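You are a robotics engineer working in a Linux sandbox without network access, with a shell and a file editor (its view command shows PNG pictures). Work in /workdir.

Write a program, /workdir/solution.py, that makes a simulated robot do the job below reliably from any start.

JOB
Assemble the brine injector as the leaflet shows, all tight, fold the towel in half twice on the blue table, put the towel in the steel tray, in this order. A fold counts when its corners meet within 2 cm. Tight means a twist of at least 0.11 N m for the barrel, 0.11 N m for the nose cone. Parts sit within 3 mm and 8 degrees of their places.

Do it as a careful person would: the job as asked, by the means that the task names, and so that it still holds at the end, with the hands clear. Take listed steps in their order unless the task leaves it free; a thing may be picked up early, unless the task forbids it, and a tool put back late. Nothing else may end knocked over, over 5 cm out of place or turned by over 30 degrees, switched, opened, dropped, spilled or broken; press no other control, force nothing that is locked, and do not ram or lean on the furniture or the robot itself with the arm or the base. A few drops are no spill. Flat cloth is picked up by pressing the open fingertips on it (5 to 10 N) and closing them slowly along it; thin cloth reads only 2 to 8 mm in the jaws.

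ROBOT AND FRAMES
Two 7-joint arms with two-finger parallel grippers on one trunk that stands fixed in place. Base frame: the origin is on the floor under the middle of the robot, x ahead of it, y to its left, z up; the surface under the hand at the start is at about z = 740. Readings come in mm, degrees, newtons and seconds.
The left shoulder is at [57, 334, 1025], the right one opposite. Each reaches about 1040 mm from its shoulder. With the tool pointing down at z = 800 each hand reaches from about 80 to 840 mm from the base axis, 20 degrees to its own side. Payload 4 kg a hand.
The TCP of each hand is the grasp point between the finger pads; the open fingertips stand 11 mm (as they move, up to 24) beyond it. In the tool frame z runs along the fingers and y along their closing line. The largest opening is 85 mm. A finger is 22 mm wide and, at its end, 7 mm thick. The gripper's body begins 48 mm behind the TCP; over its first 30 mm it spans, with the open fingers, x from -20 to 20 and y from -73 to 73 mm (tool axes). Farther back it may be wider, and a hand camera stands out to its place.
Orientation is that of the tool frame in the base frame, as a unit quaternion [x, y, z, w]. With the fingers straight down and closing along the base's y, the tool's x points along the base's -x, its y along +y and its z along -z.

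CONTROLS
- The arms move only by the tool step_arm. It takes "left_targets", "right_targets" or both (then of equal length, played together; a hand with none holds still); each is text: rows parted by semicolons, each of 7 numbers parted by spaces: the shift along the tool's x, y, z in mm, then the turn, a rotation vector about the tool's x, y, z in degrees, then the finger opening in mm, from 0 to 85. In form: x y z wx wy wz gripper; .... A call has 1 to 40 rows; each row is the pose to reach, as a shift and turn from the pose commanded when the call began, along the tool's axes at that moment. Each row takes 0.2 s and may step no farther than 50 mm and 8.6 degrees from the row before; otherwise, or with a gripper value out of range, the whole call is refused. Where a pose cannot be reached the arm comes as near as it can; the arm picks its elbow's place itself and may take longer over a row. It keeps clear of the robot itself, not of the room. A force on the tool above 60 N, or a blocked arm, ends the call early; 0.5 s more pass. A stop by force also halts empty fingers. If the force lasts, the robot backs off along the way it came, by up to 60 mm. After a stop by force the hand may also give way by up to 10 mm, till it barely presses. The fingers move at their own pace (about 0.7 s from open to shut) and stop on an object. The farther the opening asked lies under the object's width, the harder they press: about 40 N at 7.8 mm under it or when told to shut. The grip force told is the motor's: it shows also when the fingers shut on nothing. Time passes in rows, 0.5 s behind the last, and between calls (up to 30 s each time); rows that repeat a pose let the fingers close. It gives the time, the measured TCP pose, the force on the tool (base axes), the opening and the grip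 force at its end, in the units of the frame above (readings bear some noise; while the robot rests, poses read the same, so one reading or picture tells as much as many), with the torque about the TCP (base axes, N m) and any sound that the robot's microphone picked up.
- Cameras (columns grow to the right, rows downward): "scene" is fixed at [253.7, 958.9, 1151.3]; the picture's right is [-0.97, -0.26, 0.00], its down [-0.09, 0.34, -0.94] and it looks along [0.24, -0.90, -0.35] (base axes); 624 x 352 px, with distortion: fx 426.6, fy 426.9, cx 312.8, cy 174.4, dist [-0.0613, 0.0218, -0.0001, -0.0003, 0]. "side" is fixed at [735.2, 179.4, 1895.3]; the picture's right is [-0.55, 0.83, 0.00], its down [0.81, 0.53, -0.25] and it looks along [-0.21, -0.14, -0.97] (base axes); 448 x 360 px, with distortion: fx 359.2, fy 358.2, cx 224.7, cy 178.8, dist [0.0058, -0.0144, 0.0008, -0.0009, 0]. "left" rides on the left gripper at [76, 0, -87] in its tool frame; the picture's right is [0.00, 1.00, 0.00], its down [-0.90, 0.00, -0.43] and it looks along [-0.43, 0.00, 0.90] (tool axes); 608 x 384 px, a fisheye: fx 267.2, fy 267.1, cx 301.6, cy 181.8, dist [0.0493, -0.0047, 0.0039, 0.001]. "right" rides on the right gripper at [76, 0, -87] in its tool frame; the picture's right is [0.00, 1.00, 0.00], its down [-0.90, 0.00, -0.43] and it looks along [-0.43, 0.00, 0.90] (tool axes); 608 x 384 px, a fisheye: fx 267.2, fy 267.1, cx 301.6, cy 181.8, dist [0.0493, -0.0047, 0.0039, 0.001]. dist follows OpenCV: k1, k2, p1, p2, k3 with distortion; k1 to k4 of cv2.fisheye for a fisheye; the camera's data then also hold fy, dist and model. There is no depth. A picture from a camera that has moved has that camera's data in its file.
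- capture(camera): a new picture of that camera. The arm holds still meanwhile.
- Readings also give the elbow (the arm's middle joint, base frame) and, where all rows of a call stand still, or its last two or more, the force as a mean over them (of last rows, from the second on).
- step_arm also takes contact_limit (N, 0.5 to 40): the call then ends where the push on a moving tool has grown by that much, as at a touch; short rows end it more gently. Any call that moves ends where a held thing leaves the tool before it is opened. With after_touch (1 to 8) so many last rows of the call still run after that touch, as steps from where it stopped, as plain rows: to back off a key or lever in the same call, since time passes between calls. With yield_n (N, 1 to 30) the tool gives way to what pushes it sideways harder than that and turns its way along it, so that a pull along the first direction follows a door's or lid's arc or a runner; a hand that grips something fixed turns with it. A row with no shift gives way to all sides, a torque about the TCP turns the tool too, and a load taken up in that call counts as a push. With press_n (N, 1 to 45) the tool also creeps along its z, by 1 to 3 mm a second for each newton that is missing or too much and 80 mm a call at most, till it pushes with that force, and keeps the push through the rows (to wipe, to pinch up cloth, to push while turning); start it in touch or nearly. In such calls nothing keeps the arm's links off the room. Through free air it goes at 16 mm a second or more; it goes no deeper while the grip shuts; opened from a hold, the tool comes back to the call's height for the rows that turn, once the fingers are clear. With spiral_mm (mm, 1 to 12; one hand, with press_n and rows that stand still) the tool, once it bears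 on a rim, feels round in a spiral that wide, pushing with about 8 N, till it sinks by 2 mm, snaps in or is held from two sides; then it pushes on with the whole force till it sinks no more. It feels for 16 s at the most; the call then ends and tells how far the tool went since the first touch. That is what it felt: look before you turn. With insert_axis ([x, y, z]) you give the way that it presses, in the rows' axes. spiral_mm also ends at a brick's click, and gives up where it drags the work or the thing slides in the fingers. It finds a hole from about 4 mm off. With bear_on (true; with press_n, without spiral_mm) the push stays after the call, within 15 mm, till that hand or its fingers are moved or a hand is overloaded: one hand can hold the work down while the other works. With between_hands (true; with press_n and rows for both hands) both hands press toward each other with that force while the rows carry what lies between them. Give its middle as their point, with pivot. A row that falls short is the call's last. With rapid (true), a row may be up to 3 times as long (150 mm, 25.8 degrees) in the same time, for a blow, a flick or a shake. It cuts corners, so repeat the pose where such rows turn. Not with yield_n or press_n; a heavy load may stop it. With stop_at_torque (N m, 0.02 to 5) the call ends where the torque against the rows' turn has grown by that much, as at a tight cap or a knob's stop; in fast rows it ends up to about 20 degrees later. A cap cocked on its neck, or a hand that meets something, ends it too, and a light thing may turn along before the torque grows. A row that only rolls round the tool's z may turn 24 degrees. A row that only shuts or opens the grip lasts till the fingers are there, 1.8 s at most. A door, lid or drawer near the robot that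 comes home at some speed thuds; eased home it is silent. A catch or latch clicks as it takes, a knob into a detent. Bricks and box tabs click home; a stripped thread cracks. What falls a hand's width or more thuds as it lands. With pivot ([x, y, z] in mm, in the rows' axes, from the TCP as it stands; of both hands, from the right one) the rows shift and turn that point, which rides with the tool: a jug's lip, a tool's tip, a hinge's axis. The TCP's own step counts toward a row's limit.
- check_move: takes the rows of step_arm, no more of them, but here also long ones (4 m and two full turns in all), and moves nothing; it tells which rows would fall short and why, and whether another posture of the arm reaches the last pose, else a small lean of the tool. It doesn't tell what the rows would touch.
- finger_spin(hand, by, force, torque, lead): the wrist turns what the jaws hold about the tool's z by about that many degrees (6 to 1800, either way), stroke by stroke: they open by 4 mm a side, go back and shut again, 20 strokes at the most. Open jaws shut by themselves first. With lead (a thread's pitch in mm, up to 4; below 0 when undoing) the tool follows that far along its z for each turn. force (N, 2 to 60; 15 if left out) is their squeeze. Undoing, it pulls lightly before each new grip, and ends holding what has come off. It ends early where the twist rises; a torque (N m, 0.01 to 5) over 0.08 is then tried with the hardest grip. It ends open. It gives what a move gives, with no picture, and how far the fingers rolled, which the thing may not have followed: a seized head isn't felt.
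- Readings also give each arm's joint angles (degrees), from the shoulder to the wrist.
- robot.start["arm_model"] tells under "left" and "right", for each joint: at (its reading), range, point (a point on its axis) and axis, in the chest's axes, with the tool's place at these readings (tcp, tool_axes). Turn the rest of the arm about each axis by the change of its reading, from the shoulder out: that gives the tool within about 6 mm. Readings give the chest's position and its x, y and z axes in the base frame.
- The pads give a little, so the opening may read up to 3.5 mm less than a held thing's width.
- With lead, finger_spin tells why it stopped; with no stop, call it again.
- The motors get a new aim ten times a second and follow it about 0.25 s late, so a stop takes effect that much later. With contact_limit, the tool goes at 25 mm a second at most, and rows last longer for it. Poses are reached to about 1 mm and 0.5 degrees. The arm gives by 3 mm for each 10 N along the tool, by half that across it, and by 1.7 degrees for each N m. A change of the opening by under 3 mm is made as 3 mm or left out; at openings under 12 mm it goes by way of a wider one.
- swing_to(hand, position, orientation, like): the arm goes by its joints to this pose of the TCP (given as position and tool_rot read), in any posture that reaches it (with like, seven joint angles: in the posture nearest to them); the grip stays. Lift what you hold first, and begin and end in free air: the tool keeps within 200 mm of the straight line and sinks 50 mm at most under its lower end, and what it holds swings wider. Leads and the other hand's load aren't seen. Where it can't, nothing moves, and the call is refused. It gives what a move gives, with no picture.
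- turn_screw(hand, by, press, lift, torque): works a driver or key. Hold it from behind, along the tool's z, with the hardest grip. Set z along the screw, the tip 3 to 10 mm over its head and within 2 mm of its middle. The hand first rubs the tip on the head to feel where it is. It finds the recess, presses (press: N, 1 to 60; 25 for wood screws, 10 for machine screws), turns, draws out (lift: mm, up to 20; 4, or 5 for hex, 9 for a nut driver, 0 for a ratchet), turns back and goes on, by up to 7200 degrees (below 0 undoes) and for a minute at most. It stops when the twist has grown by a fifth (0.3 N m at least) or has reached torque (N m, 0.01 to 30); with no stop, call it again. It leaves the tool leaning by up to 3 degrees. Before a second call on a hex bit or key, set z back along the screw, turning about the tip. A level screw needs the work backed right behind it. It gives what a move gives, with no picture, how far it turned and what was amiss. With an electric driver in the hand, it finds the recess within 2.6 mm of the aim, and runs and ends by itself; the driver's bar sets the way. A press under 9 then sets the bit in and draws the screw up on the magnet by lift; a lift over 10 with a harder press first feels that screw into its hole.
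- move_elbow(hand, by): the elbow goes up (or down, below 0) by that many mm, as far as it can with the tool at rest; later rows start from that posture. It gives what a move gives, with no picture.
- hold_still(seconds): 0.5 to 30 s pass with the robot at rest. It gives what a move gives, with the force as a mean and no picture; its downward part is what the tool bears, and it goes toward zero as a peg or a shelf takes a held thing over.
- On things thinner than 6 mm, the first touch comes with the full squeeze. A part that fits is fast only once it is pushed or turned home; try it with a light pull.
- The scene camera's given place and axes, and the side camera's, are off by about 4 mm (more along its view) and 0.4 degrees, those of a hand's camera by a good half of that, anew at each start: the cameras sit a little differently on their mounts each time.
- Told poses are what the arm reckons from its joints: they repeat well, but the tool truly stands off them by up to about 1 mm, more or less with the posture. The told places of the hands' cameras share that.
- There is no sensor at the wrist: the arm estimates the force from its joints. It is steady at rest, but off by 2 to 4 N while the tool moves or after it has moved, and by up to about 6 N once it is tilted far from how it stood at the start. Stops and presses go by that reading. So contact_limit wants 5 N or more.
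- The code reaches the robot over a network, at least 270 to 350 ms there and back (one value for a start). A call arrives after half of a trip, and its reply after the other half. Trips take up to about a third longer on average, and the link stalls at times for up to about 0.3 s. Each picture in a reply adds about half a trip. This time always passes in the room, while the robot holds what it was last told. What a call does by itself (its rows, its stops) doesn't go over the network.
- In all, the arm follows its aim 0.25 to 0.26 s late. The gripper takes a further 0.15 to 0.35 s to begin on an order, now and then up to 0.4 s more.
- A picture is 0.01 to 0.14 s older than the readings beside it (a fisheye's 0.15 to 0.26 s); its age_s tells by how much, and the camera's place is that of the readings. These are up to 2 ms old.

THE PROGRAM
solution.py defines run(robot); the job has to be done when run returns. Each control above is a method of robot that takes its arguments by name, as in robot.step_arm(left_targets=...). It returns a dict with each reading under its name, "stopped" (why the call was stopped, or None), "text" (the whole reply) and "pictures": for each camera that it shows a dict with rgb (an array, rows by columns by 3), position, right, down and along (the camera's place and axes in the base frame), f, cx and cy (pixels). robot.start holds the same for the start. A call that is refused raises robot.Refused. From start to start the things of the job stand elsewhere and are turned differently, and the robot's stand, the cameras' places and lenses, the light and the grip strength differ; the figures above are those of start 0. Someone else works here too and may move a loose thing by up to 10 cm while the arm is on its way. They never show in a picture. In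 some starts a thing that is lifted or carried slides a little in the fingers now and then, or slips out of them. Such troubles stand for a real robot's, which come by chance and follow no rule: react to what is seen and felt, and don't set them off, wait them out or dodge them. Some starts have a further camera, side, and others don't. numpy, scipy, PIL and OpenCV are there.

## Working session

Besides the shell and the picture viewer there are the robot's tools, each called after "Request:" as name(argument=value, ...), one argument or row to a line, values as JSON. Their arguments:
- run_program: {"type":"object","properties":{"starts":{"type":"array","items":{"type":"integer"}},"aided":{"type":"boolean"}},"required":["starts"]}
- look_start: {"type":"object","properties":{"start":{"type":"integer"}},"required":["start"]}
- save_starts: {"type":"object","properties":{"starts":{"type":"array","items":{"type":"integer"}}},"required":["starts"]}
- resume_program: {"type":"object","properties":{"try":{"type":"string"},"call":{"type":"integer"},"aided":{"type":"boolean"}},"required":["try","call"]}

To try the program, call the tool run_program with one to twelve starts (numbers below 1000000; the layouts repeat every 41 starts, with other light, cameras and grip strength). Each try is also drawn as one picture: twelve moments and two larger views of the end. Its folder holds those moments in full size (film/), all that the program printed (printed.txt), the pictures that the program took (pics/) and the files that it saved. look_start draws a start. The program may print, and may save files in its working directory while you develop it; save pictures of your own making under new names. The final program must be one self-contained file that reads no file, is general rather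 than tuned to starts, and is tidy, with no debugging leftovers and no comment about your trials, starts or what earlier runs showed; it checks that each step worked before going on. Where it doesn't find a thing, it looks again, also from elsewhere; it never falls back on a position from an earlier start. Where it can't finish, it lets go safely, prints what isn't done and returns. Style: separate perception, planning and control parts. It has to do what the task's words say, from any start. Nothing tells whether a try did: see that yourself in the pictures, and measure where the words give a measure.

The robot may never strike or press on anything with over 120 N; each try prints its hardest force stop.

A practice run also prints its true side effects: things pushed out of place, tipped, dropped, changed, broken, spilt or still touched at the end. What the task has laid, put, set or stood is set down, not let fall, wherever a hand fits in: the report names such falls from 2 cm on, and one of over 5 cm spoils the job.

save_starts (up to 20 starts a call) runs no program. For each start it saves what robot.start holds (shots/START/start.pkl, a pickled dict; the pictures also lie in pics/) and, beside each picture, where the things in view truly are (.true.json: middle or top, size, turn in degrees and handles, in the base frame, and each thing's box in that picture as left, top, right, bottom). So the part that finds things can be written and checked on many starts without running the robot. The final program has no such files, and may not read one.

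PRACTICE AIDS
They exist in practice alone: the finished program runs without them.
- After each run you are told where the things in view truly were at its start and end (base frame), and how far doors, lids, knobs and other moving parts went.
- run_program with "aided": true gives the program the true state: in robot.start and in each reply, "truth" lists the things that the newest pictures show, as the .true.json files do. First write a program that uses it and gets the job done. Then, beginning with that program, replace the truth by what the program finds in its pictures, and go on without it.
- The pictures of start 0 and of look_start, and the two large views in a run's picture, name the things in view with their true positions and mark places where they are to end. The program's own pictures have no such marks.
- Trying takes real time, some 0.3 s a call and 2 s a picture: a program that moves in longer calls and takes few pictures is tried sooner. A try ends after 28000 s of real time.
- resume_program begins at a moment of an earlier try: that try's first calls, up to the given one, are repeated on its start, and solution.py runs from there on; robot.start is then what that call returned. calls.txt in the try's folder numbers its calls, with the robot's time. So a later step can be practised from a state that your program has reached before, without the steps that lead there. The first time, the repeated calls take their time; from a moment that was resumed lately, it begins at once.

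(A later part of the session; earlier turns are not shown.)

```bash
cd /workdir; grep -v -E 'SPYERR|^  File|^    |TypeError|^$|bottom' tmp/fake/0/log.txt | cut -c1-200 | grep -B12 -A8 'no way' | head -70
```

```text
  #276 step_arm t=585.4 l [568.1 152.8 783. ] F[0. 0. 0.] w15.0 {'contact_limit': 6.1} rows 2 q0  
INSERT True [578. 170.  13.]
PRESSED clicks 1 [578. 170.  13.]
  #277 step_arm t=587.2 l [568.1 152.8 783. ] F[0. 0. 0.] w28.0  rows 4 q0  
  #278 step_arm t=589.4 l [552.1 125.2 814.9] F[0. 0. 0.] w28.0  rows 6 q5  
  #279 v066_left_wide-nozzle-done.pkl
  #280 v067_right_wide-nozzle-done.pkl
SEATED wide nozzle [578. 170.  12.] rise 0.0 sup 0.90 truth [382.0, 141.0, 747.0] t90 y-44 z[740.0, 755.0]
  #282 step_arm t=595.6 l [ 468.  190. 1060.] F[0. 0. 0.] w28.0 r [ 558.  -214.1 1081.1] F[0. 0. 0.] w85.0  rows 26 q151  
  #283 v068_right_inspect0.pkl
LOOK t=596 folds 0 area 0.24 rect 135 117 0.47 corners [(0.96, 170)] hems [189, 198] mids 2 own [[557, -99, 5], [647, -180, 10], [607, -212, 22], [453, -79, 3]] open 0.3 top 70.0 gaps [52, 105, 121, 1
PLAN 7.0s optcost 35.6 span 0 drop 385 way -90 [('right', 1.8, [474.0, -243.0, 764.0], 0)]
PRINT At the towel: the right arm has no way to where it is needed
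  #285 step_arm t=597.2 l [ 409.2  136.5 1060. ] F[0. 0. 0.] w28.0 r [ 499.3 -267.7 1081.1] F[0. 0. 0.] w85.0  rows 3 q13  
  #286 v069_right_inspect0.pkl
LOOK t=597 folds 0 area 0.24 rect 121 119 0.45 corners [(0.94, 171)] hems [187, 199] mids 2 own [[557, -99, 5], [647, -180, 10], [607, -212, 22], [453, -79, 3]] open 0.3 top 70.0 gaps [52, 105, 121, 1
PLAN 7.2s optcost 35.9 span 0 drop 385 way -90 [('right', 1.8, [474.0, -245.0, 764.0], 0)]
PRINT At the towel: the right arm has no way to where it is needed
  #288 step_arm t=598.6 l [ 409.4  136.1 1060. ] F[0. 0. 0.] w28.0 r [ 499.4 -268.  1081.1] F[0. 0. 0.] w85.0  rows 2 q0  
  #289 v070_right_inspect0.pkl
LOOK t=599 folds 0 area 0.23 rect 135 127 0.50 corners [(0.95, 171)] hems [189, 196] mids 2 own [[557, -99, 5], [647, -180, 10], [607, -212, 22], [453, -79, 3]] open 0.3 top 70.0 gaps [52, 105, 121, 1
PLAN 7.0s optcost 35.9 span 0 drop 385 way -90 [('right', 1.7, [474.0, -243.0, 764.0], 0)]
PRINT At the towel: the right arm has no way to where it is needed
  #291 step_arm t=600.0 l [ 408.5  137.6 1060. ] F[0. 0. 0.] w28.0 r [ 498.5 -266.6 1081.1] F[0. 0. 0.] w85.0  rows 2 q0  
  #292 v071_right_inspect0.pkl
LOOK t=600 folds 0 area 0.23 rect 120 111 0.44 corners [(0.96, 171)] hems [189, 195] mids 2 own [[557, -99, 5], [647, -180, 10], [607, -212, 22], [453, -79, 3]] open 0.3 top 70.0 gaps [52, 105, 121, 1
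PLAN 7.1s optcost 35.5 span 0 drop 385 way -90 [('right', 1.7, [473.0, -244.0, 764.0], 0)]
PRINT At the towel: the right arm has no way to where it is needed
  #294 step_arm t=601.4 l [ 410.1  136.2 1060. ] F[0. 0. 0.] w28.0 r [ 500.1 -267.9 1081.1] F[0. 0. 0.] w85.0  rows 2 q0  
  #295 v072_right_inspect0.pkl
LOOK t=601 folds 0 area 0.23 rect 119 118 0.45 corners [(0.94, 170)] hems [189, 196] mids 2 own [[557, -99, 5], [647, -180, 10], [607, -212, 22], [453, -79, 3]] open 0.3 top 70.0 gaps [52, 105, 121, 1
PLAN 6.9s optcost 36.1 span 0 drop 385 way -90 [('right', 1.7, [474.0, -243.0, 764.0], 0)]
PRINT At the towel: the right arm has no way to where it is needed
  #297 step_arm t=602.8 l [ 410.3  136.1 1060. ] F[0. 0. 0.] w28.0 r [ 500.3 -268.1 1081.1] F[0. 0. 0.] w85.0  rows 2 q0  
  #298 v073_right_inspect0.pkl
LOOK t=603 folds 0 area 0.23 rect 121 120 0.46 corners [(0.95, 171)] hems [189, 196] mids 2 own [[557, -99, 5], [647, -180, 10], [607, -212, 22], [453, -79, 3]] open 0.3 top 70.0 gaps [52, 105, 121, 1
PLAN 6.8s optcost 36.8 span 0 drop 385 way -90 [('right', 1.7, [473.0, -243.0, 764.0], 0)]
  #300 step_arm t=605.6 l [ 329.5  206.1 1060. ] F[0. 0. 0.] w28.0 r [ 473.4 -243.3  834.4] F[0. 0. 0.] w40.0  rows 9 q42  
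  #301 v074_right_pre.pkl
LIKE 0.9883952264004653
  #302 step_arm t=607.6 r [ 473.4 -243.3  773.4] F[0. 0. 0.] w40.0  rows 5 q9  
```

```bash
cd /workdir; ls; wc -l src/*.py exp/*.py; ls tools tmp | head -100
```

```text
__pycache__
bak
exp
pics
runs
shots
solution.py
src
start0
tmp
tools
   100 src/a_geom.py
    85 src/b_kin.py
   100 src/c_shapes.py
   103 src/c_things.py
   157 src/d_view.py
   183 src/e_fit.py
   125 src/f_furniture.py
   235 src/g_parts.py
   188 src/g_towel.py
   274 src/h_plan.py
   279 src/h_plan2.py
   218 src/h_plan3.py
   190 src/i_control.py
   147 src/j_scout.py
   258 src/k_assembly.py
    96 src/l_towel.py
    19 src/m_job.py
    49 exp/base0.py
    60 exp/dbg.py
    24 exp/e1.py
    45 exp/e2.py
    45 exp/e3.py
    49 exp/e4.py
   164 exp/e5.py
   106 exp/e6.py
    46 exp/e7.py
    78 exp/e8.py
  3423 total
tmp:
a.png
b.png
ba.py
ba2.py
cal.pkl
cal.py
cal2.py
cal3.py
col.py
fake
fk.py
fk2.py
fk3.py
furn5.pkl
furn5_0.pkl
furn5_10.pkl
furn5_12.pkl
furn5_14.pkl
furn5_16.pkl
furn5_19.pkl
furn5_2.pkl
furn5_3.pkl
furn5_4.pkl
furn5_5.pkl
furn5_7.pkl
furn5_9.pkl
leaf0.png
leaf1.png
leaf2.png
m.png
m2.png
mounts5.pkl
o1
o2
q1.py
q2.py
q3.py
q4.py
q5.py
q6.py
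q7.py
t1.py
t10.py
t11.py
t12.py
t13.py
t14.py
t15.py
t16.py
t17.py
t18.py
t19.py
t2.py
t20.py
t20_0.pkl
t20_10.pkl
t20_12.pkl
t20_14.pkl
t20_16.pkl
t20_19.pkl
t20_2.pkl
t20_3.pkl
t20_4.pkl
t20_5.pkl
t20_7.pkl
t20_9.pkl
t20s.py
t21.py
t22.py
t2b.py
t3.py
t4.py
t5.py
t6.py
t7.py
t8.py
t9.py
things5_0.pkl
things5_10.pkl
things5_12.pkl
things5_14.pkl
things5_16.pkl
things5_19.pkl
things5_2.pkl
things5_3.pkl
things5_4.pkl
things5_5.pkl
things5_7.pkl
things5_9.pkl

tools:
build.sh
common.py
fake.py
lv.sh
mont.py
moves.py
par.sh
times.py
```

```bash
cd /workdir; wc -c src/*.py exp/e8.py exp/dbg.py tools/fake.py tmp/fk3.py; cat src/a_geom.py src/c_things.py
```

```text
  2706 src/a_geom.py
  4766 src/b_kin.py
  3729 src/c_shapes.py
  5360 src/c_things.py
  8049 src/d_view.py
  9582 src/e_fit.py
  6718 src/f_furniture.py
 14157 src/g_parts.py
 10604 src/g_towel.py
 14846 src/h_plan.py
 14697 src/h_plan2.py
 11885 src/h_plan3.py
  9438 src/i_control.py
  7769 src/j_scout.py
 13382 src/k_assembly.py
  5272 src/l_towel.py
   634 src/m_job.py
  6877 exp/e8.py
  3622 exp/dbg.py
  3770 tools/fake.py
  2380 tmp/fk3.py
160243 total
import contextlib
import copy
import dataclasses
import functools
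import itertools
import math

import cv2
import numpy as np
from scipy import ndimage, spatial
from scipy.spatial.transform import Rotation

# ---------------------------------------------------------------------------
# Geometry (millimetres and degrees throughout)
# ---------------------------------------------------------------------------

X, Y, Z = np.eye(3)


def vec(*values):
    return np.array(values, float)


def unit(v):
    v = np.asarray(v, float)
    return v / max(np.linalg.norm(v), 1e-12)


def norm(v):
    return float(np.linalg.norm(v))


def wrap(angle, period=360.0):
    return (angle + period / 2) % period - period / 2


def heading(angle):
    """The level unit vector at this angle from the base's x."""
    return vec(math.cos(math.radians(angle)), math.sin(math.radians(angle)), 0)


def bearing(v):
    return math.degrees(math.atan2(v[1], v[0]))


def turn(axis, angle):
    return Rotation.from_rotvec(unit(axis) * math.radians(angle)).as_matrix()


def rotvec(R):
    return Rotation.from_matrix(R).as_rotvec(degrees=True)


def from_rotvec(w):
    return Rotation.from_rotvec(np.asarray(w, float), degrees=True).as_matrix()


def angle_between(a, b):
    return math.degrees(math.acos(np.clip(unit(a) @ unit(b), -1, 1)))


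def align(a, b):
    """The least rotation that takes direction a to direction b."""
    axis = np.cross(unit(a), unit(b))
    return np.eye(3) if norm(axis) < 1e-9 else turn(axis, angle_between(a, b))


def down(yaw=0.0, pitch=0.0):
    """Tool orientation: fingers down, the camera looking towards yaw; pitch swings the fingers that way."""
    return turn(Z, yaw) @ turn(Y, -pitch) @ np.diag([-1.0, 1.0, -1.0])


class Pose:
    def __init__(self, p, R=None):
        self.p = np.array(p, float)
        self.R = np.eye(3) if R is None else np.array(R, float)

    def __matmul__(self, other):
        if isinstance(other, Pose):
            return Pose(self.p + self.R @ other.p, self.R @ other.R)
        return np.asarray(other, float) @ self.R.T + self.p

    def inverse(self):
        return Pose(-self.R.T @ self.p, self.R.T)

    def shifted(self, shift):
        return Pose(self.p + shift, self.R)

    def turned(self, R, about=None):
        about = self.p if about is None else about
        return Pose(about + R @ (self.p - about), R @ self.R)

    def towards(self, other, share):
        w = rotvec(self.R.T @ other.R)
        return Pose(self.p + share * (other.p - self.p), self.R @ from_rotvec(share * w))

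    def gap(self, other):
        """Distance and angle to another pose."""
        return norm(other.p - self.p), norm(rotvec(self.R.T @ other.R))



# ---------------------------------------------------------------------------
# The hand and the things of the job. Parts are given upright, as assembled, with z = 0 at their lower end.
# ---------------------------------------------------------------------------

TABLE_Z = 740.0
CAMERA = Pose(vec(76, 0, -87), turn(Y, -25.73) @ turn(Z, 90))


def fingertip(opening):
    """How far the fingertips stand beyond the TCP."""
    return math.sqrt(57.15 ** 2 - (opening / 2 - 5.4) ** 2) - 32.5


def hand_shape(opening):
    """The parts of a hand that can hide things from a camera."""
    half, tip = opening / 2, fingertip(opening)
    sides = [box for s in (-1, 1) for box in (
        Box((-11.5, s * half, tip - 38), (11.5, s * (half + 7.5), tip + 0.5)),
        Box((-9.5, s * half, tip - 38), (9.5, s * (half + 13), tip - 6)),
        Box((-19, s * half, tip - 62), (19, s * (half + 34), tip - 35)))]
    return Shape(*sides, Box((-20, -45, -100), (20, 45, -47)), Lathe((45, -310), (40, -100)),
                 Box((62, -20, -118), (100, 20, -92)))


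def on_table(x, y, yaw=0.0):
    return Pose(vec(x, y, TABLE_Z), turn(Z, yaw))


TABLE = Body(Shape(Box((-1500, -1500, -200), (1500, 1500, 0))), on_table(0, 0))
TABLE_TOP = Shape(Box((-350, -625, -1), (350, 625, 0)))
STAND = Shape(Box((-70, -55, 0), (40, 55, 12)),
              *(Box((8.6 * i, 22 * j, 12), (16.1 * i, 42 * j, 82.5)) for i in (-1, 1) for j in (-1, 1)),
              *(Box((-8.6, 29 * j, 12), (8.6, 42 * j, 22)) for j in (-1, 1)), Lathe((3.2, 12), (3.2, 20), at=(-52, 0)))
BOARD = Shape(Box((-155, -60, 0), (155, 60, 10)))
BOARD_PEGS = Shape(*(Lathe((2.8, 10), (2.8, top), at=at) for at, top in (((0, -33), 19), ((0, 33), 31), ((-60, 33), 23))),
                   *(Box((125 + 9 * s, -28, 10), (125 + 14 * s, 28, 18)) for s in (-1, 1)))
TRAY = Shape(Box((-127, -107, 0), (127, 107, 4)), *(Box((123 * s, -107, 0), (127 * s, 107, 25)) for s in (-1, 1)),
             *(Box((-127, 103 * s, 0), (127, 107 * s, 25)) for s in (-1, 1)))
LEAFLET_LEAN = turn(Y, -63)
LEAFLET = Shape(Box((0, -212, -4), (298, 212, 2)))


@dataclasses.dataclass(frozen=True)
class Grip:
    """A stretch along a part's z that the pads may hold."""

    low: float
    high: float
    width: float
    wing: float = 0.0  # how far out along the part's y it lies; there the pads close along x only


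@dataclasses.dataclass(eq=False)
class Part:
    name: str
    colour: str
    pieces: tuple
    grips: tuple
    seat: float  # height of its lower end over the table, once assembled
    entry: float  # the same, where it first meets what takes it
    bearer: str  # the thing that takes it
    joint: str = "loose"  # or "push", "screw"
    place: float = 0.0  # along the stand's x
    slide: float = 0.0  # the last of its way, where no hand fits in
    bore: float = 0.0  # radius of a blind hole in the lower end
    either_way_up: bool = False
    wings: bool = False  # it has a side, along its y, that has to line up with the forks
    holder: tuple = ()  # where the drying board has a holder for it
    least_score: float = 0.42  # of a match that counts as seeing it

    def __post_init__(self):
        self.shape = Shape(*self.pieces)
        self.depth = self.entry - self.seat - self.slide

    def at(self, pose, play=(0,) * 6, frame=None):
        return Body(self.shape, pose, play, frame, self.colour)


PLUNGER = Part("plunger", "black", (Box((-8, -28, 0), (8, 28, 16)), Lathe((4, 16), (4, 119), colour="steel")),
               (Grip(70, 119, 8),), 12, 83, "stand", wings=True, holder=(125, 0), least_score=0.27)
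COLLAR = Part("dose collar", "purple", (Lathe((10.5, 0), (10.5, 14)),),
              (Grip(0, 14, 21),), 28, 131, "plunger", slide=26, either_way_up=True)
SPRING = Part("return spring", "steel", (Lathe((6.3, 0), (6.3, 28)),),
              (Grip(0, 28, 13.5),), 42, 131, "plunger", slide=5, either_way_up=True, least_score=0.38)
CAP = Part("winged cap", "red", (Lathe((18, 0), (18, 7)), Lathe((13.3, 7), (13.3, 15)),
                                 Box((-7.5, 18, 0), (7.5, 40, 15)), Box((-7.5, -18, 0), (7.5, -40, 15))),
           (Grip(0, 7, 36), Grip(0, 15, 15, 31), Grip(0, 15, 15, -31)), 70, 131, "plunger", wings=True)
PISTON = Part("piston", "yellow", (Lathe((13, 0), (13, 16.5), (10, 19)),),
              (Grip(0, 16.5, 26),), 119, 131, "plunger", "push", bore=4)
BARREL = Part("barrel", "steel", (Lathe((16.5, 0), (16.5, 80)),),
              (Grip(0, 80, 33),), 77, 138, "piston", "screw", either_way_up=True, least_score=0.18)
CONE = Part("nose cone", "green", (Lathe((20.5, 0), (20.5, 15.5), (4.5, 23)), Lathe((3.6, 23), (3.6, 32))),
            (Grip(0, 15.5, 41),), 145, 157, "barrel", "screw")
NEEDLE = Part("needle", "brass", (Lathe((7, 0), (7, 17.5), (3, 20)), Lathe((1.9, 20), (1.9, 62), colour="steel")),
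              (Grip(0, 17.5, 14),), 168, 177, "nose cone", "push", holder=(60, -33))
GUARD = Part("needle guard", "orange", (Lathe((7, 0), (7, 51.5), (6, 53)),),
             (Grip(0, 51.5, 14),), 183, 231, "needle", "push", bore=4)
NOZZLE = Part("wide nozzle", "black", (Lathe((7.5, 0), (7.5, 20)), Lathe((3.5, 20), (3.5, 40))),
              (Grip(0, 20, 15), Grip(23, 40, 7)), 12, 20, "stand", "push", place=-52)
PARTS = (PLUNGER, COLLAR, SPRING, CAP, PISTON, BARREL, CONE, NEEDLE, GUARD, NOZZLE)
PART_NAMED = {part.name: part for part in PARTS}
```

```bash
cd /workdir; cat src/i_control.py src/j_scout.py
```

```text
# ---------------------------------------------------------------------------
# Control: moves and pictures
# ---------------------------------------------------------------------------

class Trouble(Exception):
    """A step did not go as planned; it may be tried again."""


class Failure(Exception):
    """The job can't go on."""


class Rig:
    """The robot, with its two arms and what is known of the things round it."""

    def __init__(self, robot):
        self.robot, self.reply = robot, robot.start
        self.left, self.right = self.arms = Arm(robot.start, "left"), Arm(robot.start, "right")
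        self.things = {"table": TABLE}
        self.planner = Planner(self.arms, self.things)
        self.table_colours, self.clicks = {}, 0
        self.chance = np.random.default_rng(0)

    def call(self, control, **arguments):
        """Use one of the robot's controls. Returns why it was stopped, or None."""
        try:
            self.reply = getattr(self.robot, control)(**arguments)
        except self.robot.Refused as refusal:
            raise Trouble(f"{control} was refused: {refusal}") from None
        self.clicks += "click" in self.reply["text"]
        for arm in self.arms:
            arm.read(self.reply)
        for arm in self.arms:
            if arm.load and (arm.width < 2 or "left the tool" in str(self.reply["stopped"])):
                arm.load = None
                raise Trouble(f"the {arm.name} hand lost what it held")
        return self.reply["stopped"]

    def view(self, arm, picture):
        view = View(picture, self.table_colours.get(arm.name))
        self.table_colours.setdefault(arm.name, view.table_colour)
        view.pose = view.pose @ arm.mount
        view.hiding = [Body(hand_shape(a.width), a.pose) for a in self.arms]
        return view

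    def look(self, arm):
        return self.view(arm, self.robot.capture(camera=arm.name)["pictures"][arm.name])

    @contextlib.contextmanager
    def avoiding(self, body):
        """Keep the arms out of a room whose contents are not known yet."""
        self.things["unknown"] = body
        try:
            yield
        finally:
            del self.things["unknown"]

    @staticmethod
    def rows(arm, track):
        steps = [(arm.pose.inverse() @ pose, opening) for pose, opening in track]
        return "; ".join(" ".join(f"{value:.2f}" for value in (*step.p, *rotvec(step.R), opening)) for step, opening in steps)

    def play(self, tracks, **options):
        """Run rows of (pose, opening), given for each arm that moves. Returns why they were stopped, or None."""
        for first in range(0, len(next(iter(tracks.values()))), 40):
            targets = {}
            for arm, track in tracks.items():
                targets[arm.name + "_targets"] = self.rows(arm, track[first:first + 40])
                arm.opening = track[first:first + 40][-1][1]
            stopped = self.call("step_arm", **targets, **options)
            if stopped:
                return stopped
        return None

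    def in_reach(self, tracks):
        targets = {arm.name + "_targets": self.rows(arm, track[::-math.ceil(len(track) / 40)][::-1]) for arm, track in tracks.items()}
        try:
            text = self.robot.check_move(**targets)["text"]
        except self.robot.Refused:
            return False
        return "every row is in reach" in text and "fall short" not in text

    def glide(self, ways, openings):
        """Run each arm through its rows of (pose, joints), if they are in reach; tells whether it was done."""
        tracks = {arm: [(pose, openings.get(arm, arm.opening) if i > len(way) - 4 else arm.opening)
                        for i, (pose, _) in enumerate(way + way[-1:])] for arm, way in ways.items()}
        if not self.in_reach(tracks):
            return False
        stopped = self.play(tracks)
        if stopped:
            raise Trouble(f"an arm was stopped on its way: {stopped}")
        return all(max(arm.pose.gap(way[-1][0])) < 5 for arm, way in ways.items())

    def follow(self, paths, step=35.0, rest=1, **options):
        """Move each arm on straight lines through the poses of its path, all in the same time."""
        paths = {arm: [arm.pose, *path] for arm, path in paths.items()}
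        counts = paces(paths.values(), step, 7.5)
        return self.play({arm: [(pose, arm.opening) for pose in through(path, counts) + path[-1:] * rest]
                          for arm, path in paths.items()}, **options)

    def line(self, arm, *path, **options):
        return self.follow({arm: path}, **options)

    def feel(self, arm, goal, step=1.5, limit=6.0):
        """Move slowly towards the goal; tells whether something was touched on the way."""
        return bool(self.line(arm, goal, step=step, rest=0, contact_limit=limit))

    def creep(self, arm, goal, slow=8.0):
        """The same over a longer way, only the last of it slowly."""
        return self.feel(arm, goal.shifted(slow * unit(arm.pose.p - goal.p)), 5, 8) or self.feel(arm, goal)

    def set_opening(self, arm, opening, pace=85.0):
        count = max(1, math.ceil(abs(opening - arm.width) / pace))
        self.play({arm: [(arm.pose, value) for value in np.linspace(min(arm.width, 85), opening, count + 1)[1:]]})

    def travel(self, arm, goal, opening):
        """Go through free air to a (pose, joints), round whatever is known to stand in the way."""
        stops, before = self.planner.route(arm, *goal), arm.pose
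        if stops is None:
            raise Trouble(f"the {arm.name} arm has no clear way to {goal[0].p.round()}")
        rows = self.planner.rows_for(arm, stops)
        if rows and self.glide({arm: rows}, {arm: opening}):
            return
        for pose, joints in stops if arm.pose is before else self.planner.route(arm, *goal) or [goal]:
            if max(arm.pose.gap(pose)) > 0.3 and self.call(
                    "swing_to", hand=arm.name, position=pose.p.tolist(), like=joints.tolist(),
                    orientation=Rotation.from_matrix(pose.R).as_quat().tolist()):
                raise Trouble(f"the {arm.name} arm was stopped on its way: {self.reply['stopped']}")
        if abs(opening - arm.opening) > 2:
            self.set_opening(arm, opening)

    def travel_both(self, goals, openings):
        """Take both arms to their (pose, joints), at once or in an order that leaves each a way; tells whether there was one."""
        rows = self.planner.rows_for_both(goals)
        if rows and self.glide(rows, openings):
            return True
        for first, second in itertools.permutations(self.arms):
            if self.planner.route(first, *goals[first]):
                with first.imagined(*goals[first]):
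                    possible = self.planner.route(second, *goals[second])
                if possible:
                    for arm in (first, second):
                        self.travel(arm, goals[arm], openings.get(arm, arm.opening))
                    return True
        return False

    def other(self, arm):
        return self.right if arm is self.left else self.left

    def choices(self, arm, poses, costs=0.0):
        """The cheapest few of these poses as (pose, joints), wherever the other arm is now."""
        return Planner([arm], self.things).choices(arm, poses, costs)

    def lead(self, arm, goals, opening, places, ahead=(), stay=False):
        """Take an arm to the first of these (pose, joints) that it gets to, and the other to one of its places.

        The places, poses with their costs, keep clear of the stops ahead too. With stay it moves only if it has to."""
        other = self.other(arm)
        for goal in goals:
            with arm.imagined(*goal, ahead):
                free = stay and apart(arm.claimed()[None], other.claimed()[None])[0] > 25
            if free and self.planner.route(arm, *goal):
                return self.travel(arm, goal, opening)
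            with arm.imagined(*goal, ahead):
                spots = self.planner.choices(other, *places, 25)
            if any(self.travel_both({arm: goal, other: spot}, {arm: opening}) for spot in spots):
                return None
        raise Trouble(f"the {arm.name} arm has no way to where it is needed")

    def aside(self, arm, spot):
        """Places for an idle arm, out of the way to a spot and out of its picture."""
        side, yaw = arm.kinematics.outward, bearing(-arm.pose.R[:, 0] + arm.pose.R[:, 2])
        places = lattice((-90, -170), (350, 420), (1060, 1110), range(-90, 91, 30))
        x, y = np.clip(spot[0], 420, 560), side * np.clip(side * spot[1], -330, 200)
        poses = [Pose(vec(x + dx, y + side * dy, z), down(yaw + dyaw)) for dx, dy, z, dyaw in places]
        return poses, np.abs(places - places[3]).sum(1) / 150

    def let_go(self):
        """Lower whatever is still held till it bears on something, open the fingers and raise them."""
        for arm in self.arms:
            with contextlib.suppress(Trouble):
                if arm.opening == 0 and arm.width > 0.9:
                    self.feel(arm, arm.pose.shifted((TABLE_Z + 25 - arm.pose.p[2]) * Z), 4)
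                    arm.load = None
                    self.set_opening(arm, min(arm.width + 12, 85), 4)
                if arm.pose.p[2] < TABLE_Z + 280:
                    drawn_back = arm.pose @ Pose(-45 * Z)
                    self.line(arm, drawn_back, drawn_back.shifted(60 * Z), step=5, contact_limit=10)


# ---------------------------------------------------------------------------
# Control: looking for things
# ---------------------------------------------------------------------------

class Scout:
    """Finds the things with the hands' cameras."""

    SEARCH_ORDER = (CAP, CONE, PISTON, COLLAR, GUARD, NEEDLE, PLUNGER, NOZZLE, BARREL, SPRING)

    def __init__(self, rig):
        self.rig, self.things = rig, rig.things
        self.doubted = []

    def overview(self):
        """Find the large things from high up; returns the views."""
        rig = self.rig
        views = [rig.view(arm, rig.robot.start["pictures"][arm.name]) for arm in rig.arms]
        table, _ = locate_table(views)

        def over(y):
            places = lattice((-30, -80, -130, -200), (160, 180, 200), (-20, -30))
            return [Pose(table.p + (dx, y, 325), down(yaw, pitch)) for dx, yaw, pitch in places], np.arange(len(places)) / 12

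        for left, right in ((330, -170), (130, -370), (450, -20)):
            with rig.avoiding(Body(Shape(Box((0, -600, 0), (340, 500, 265))), table)):
                rig.lead(rig.left, rig.choices(rig.left, *over(left)), 85, over(right))
            views += [rig.look(arm) for arm in rig.arms]
            for i, arm in enumerate(rig.arms if len(views) == 4 else ()):
                arm.mount = camera_mount(views[i::2], arm.width)
                for view in views[i::2]:
                    view.pose = view.pose @ arm.mount
            found = find_furniture(views)
            missing = [name for name, (_, score) in found.items() if score < 0.45]
            if not missing:
                self.things.update({name: body for name, (body, _) in found.items()})
                return views
        raise Failure(f"the {missing[0]} is not to be found")

    def survey(self):
        """Find everything that the job needs."""
        rig, things = self.rig, self.things
        far = self.overview()
        table, middle = things["table top"].pose, things["stand"].pose @ vec(-10, 0, 35)
        with rig.avoiding(Body(Shape(Box((-340, -130, 0), (300, 615, 135))), table)):
            views = [self.look_down(table @ vec(x, 360, 0), 300) for x in (20, -130, -270)]
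            for yaw in (230, 130):
                places = lattice((240, 265, 290), yaw + vec(-15, 0, 15), (-15, 0, 15))
                poses = [viewpoint(middle, distance, down(*angles)) for distance, *angles in places]
                views.append(self.look_from(rig.left, poses, places[:, 0] / 40))
        things["stand"], _ = refine(things["stand"], views[-2:], (5, 5, 1.5, 0, 0, 2), reaches=(5, 3, 2, 1.5))
        things["towel"] = find_towel(views + far[2:], things) or self.hunt_towel()
        for part in self.SEARCH_ORDER:
            body, score = search(part, views + far[2:3], things, self.doubt)
            if score > 0.7 * part.least_score:
                things[part.name] = body
        for part in self.SEARCH_ORDER:
            if part.name not in things:
                self.hunt(part, things["board"].middle)
        self.note_pegs()

    def note_pegs(self):
        """The board's holders; it looks the same from both ends, but the plunger stands at one of them."""
        pose = self.things["board"].pose
        turned = (pose.inverse() @ self.things[PLUNGER.name].middle)[0] < 0
        self.things["pegs"] = Body(BOARD_PEGS, pose @ Pose(np.zeros(3), turn(Z, 180 * turned)))

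    def look_from(self, arm, poses, costs, opening=85):
        rig = self.rig
        rig.lead(arm, rig.choices(arm, poses, costs), opening, rig.aside(rig.other(arm), poses[costs.argmin()].p), stay=True)
        return rig.look(arm)

    def look_down(self, spot, distance):
        """A view from above of the table round a spot."""
        places = lattice(distance + vec(0, 40, 80), (120, 150, 180, 210, 240), range(-50, 11, 10))
        poses = [viewpoint(vec(*spot[:2], TABLE_Z), far, down(*angles), 14) for far, *angles in places]
        costs = np.abs(places - (distance, 180, -10)) @ (1 / vec(60, 30, 20))
        return self.look_from(self.rig.left if spot[1] > -60 else self.rig.right, poses, costs)

    def close_look(self, arm, part, other_pose):
        """A near and open view of a part, that makes a good pair with one from another pose of the hand."""
        body = self.things[part.name]
        places = lattice((170, 210, 260), range(0, 360, 20), (0, -20, 20, -40, -60))
        poses = [viewpoint(body.middle, distance, down(*angles), 4) for distance, *angles in places]
        points = body.pose @ body.shape.samples(15)
        screens = [other for other in self.rig.planner.obstacles(part.name, "table", "board", "pegs")
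                   if other.distance(body.middle[None])[0] < 120]
        costs = [6 * unseen(points[::max(1, len(points) // 12)], pose, screens) + other_pose.gap(pose)[1] / 60
                 + abs(angle_between(pose @ CAMERA.p - body.middle, other_pose @ CAMERA.p - body.middle) - 45) / 12 for pose in poses]
        variety = 20 * self.doubt(body) * self.rig.chance.random(len(poses))
        return self.look_from(arm, poses, costs + places[:, 0] / 40 + variety, max(arm.opening, 25))

    def doubt(self, body):
        """What it counts against a match that closer looks there have shown no such part."""
        return 0.12 * sum(other.shape is body.shape and norm(other.middle - body.middle) < 20 for other in self.doubted)

    def confirm(self, part, views):
        """Set a part's pose by these views, the newest last; if they don't show it there, look for it. Tells which."""
        known = self.things[part.name]
        body, score = recognise(part, views, known.middle, self.things, 12)
        if body:
            score = min(score, match([Evidence(views[-1], part, self.things)], body, (1.5,)))
        if body and score > part.least_score * max(1 - 2 * self.doubt(known), 0.5):
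            self.things[part.name] = body
            return True
        self.doubted.append(self.things.pop(part.name))
        self.hunt(part, known.middle)
        return False

    def round_of_views(self, spot, distance):
        """Views of the table, of a spot first and then of all the rest, the nearest first."""
        spots = self.things["table top"].pose @ lattice((-230, -20, 190), (-470, -160, 150, 460), [0])
        for place in [spot, *sorted(spots, key=lambda place: norm(place - spot))]:
            try:
                view = self.look_down(place, distance)
            except Trouble:
                continue
            yield view

    def hunt(self, part, spot):
        """Look for a part that is not where it was."""
        best, views = (None, 0.0), []
        for view in self.round_of_views(spot, 290):
            views = [*views[-1:], view]
            best = max(best, search(part, views, self.things, self.doubt), key=lambda found: found[1])
            if best[1] > part.least_score + 0.05:
                break
        if best[1] < 0.5 * part.least_score:
            raise Failure(f"the {part.name} is not to be found")
        self.things[part.name] = best[0]

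    def hunt_towel(self):
        for view in self.round_of_views(self.things["table top"].pose @ vec(-200, 0, 0), 400):
            towel = find_towel([view], self.things)
            if towel:
                return towel
        raise Failure("the towel is not to be found")

    def find_again(self, name, finder):
        """Look where one of the large loose things is now."""
        for view in self.round_of_views(self.things[name].middle, 380):
            body, score = finder([view.without(self.things["leaflet"], self.things["stand"])])
            if score > 0.55:
                self.things[name] = body
                return
        raise Failure(f"the {name} is not to be found")
```

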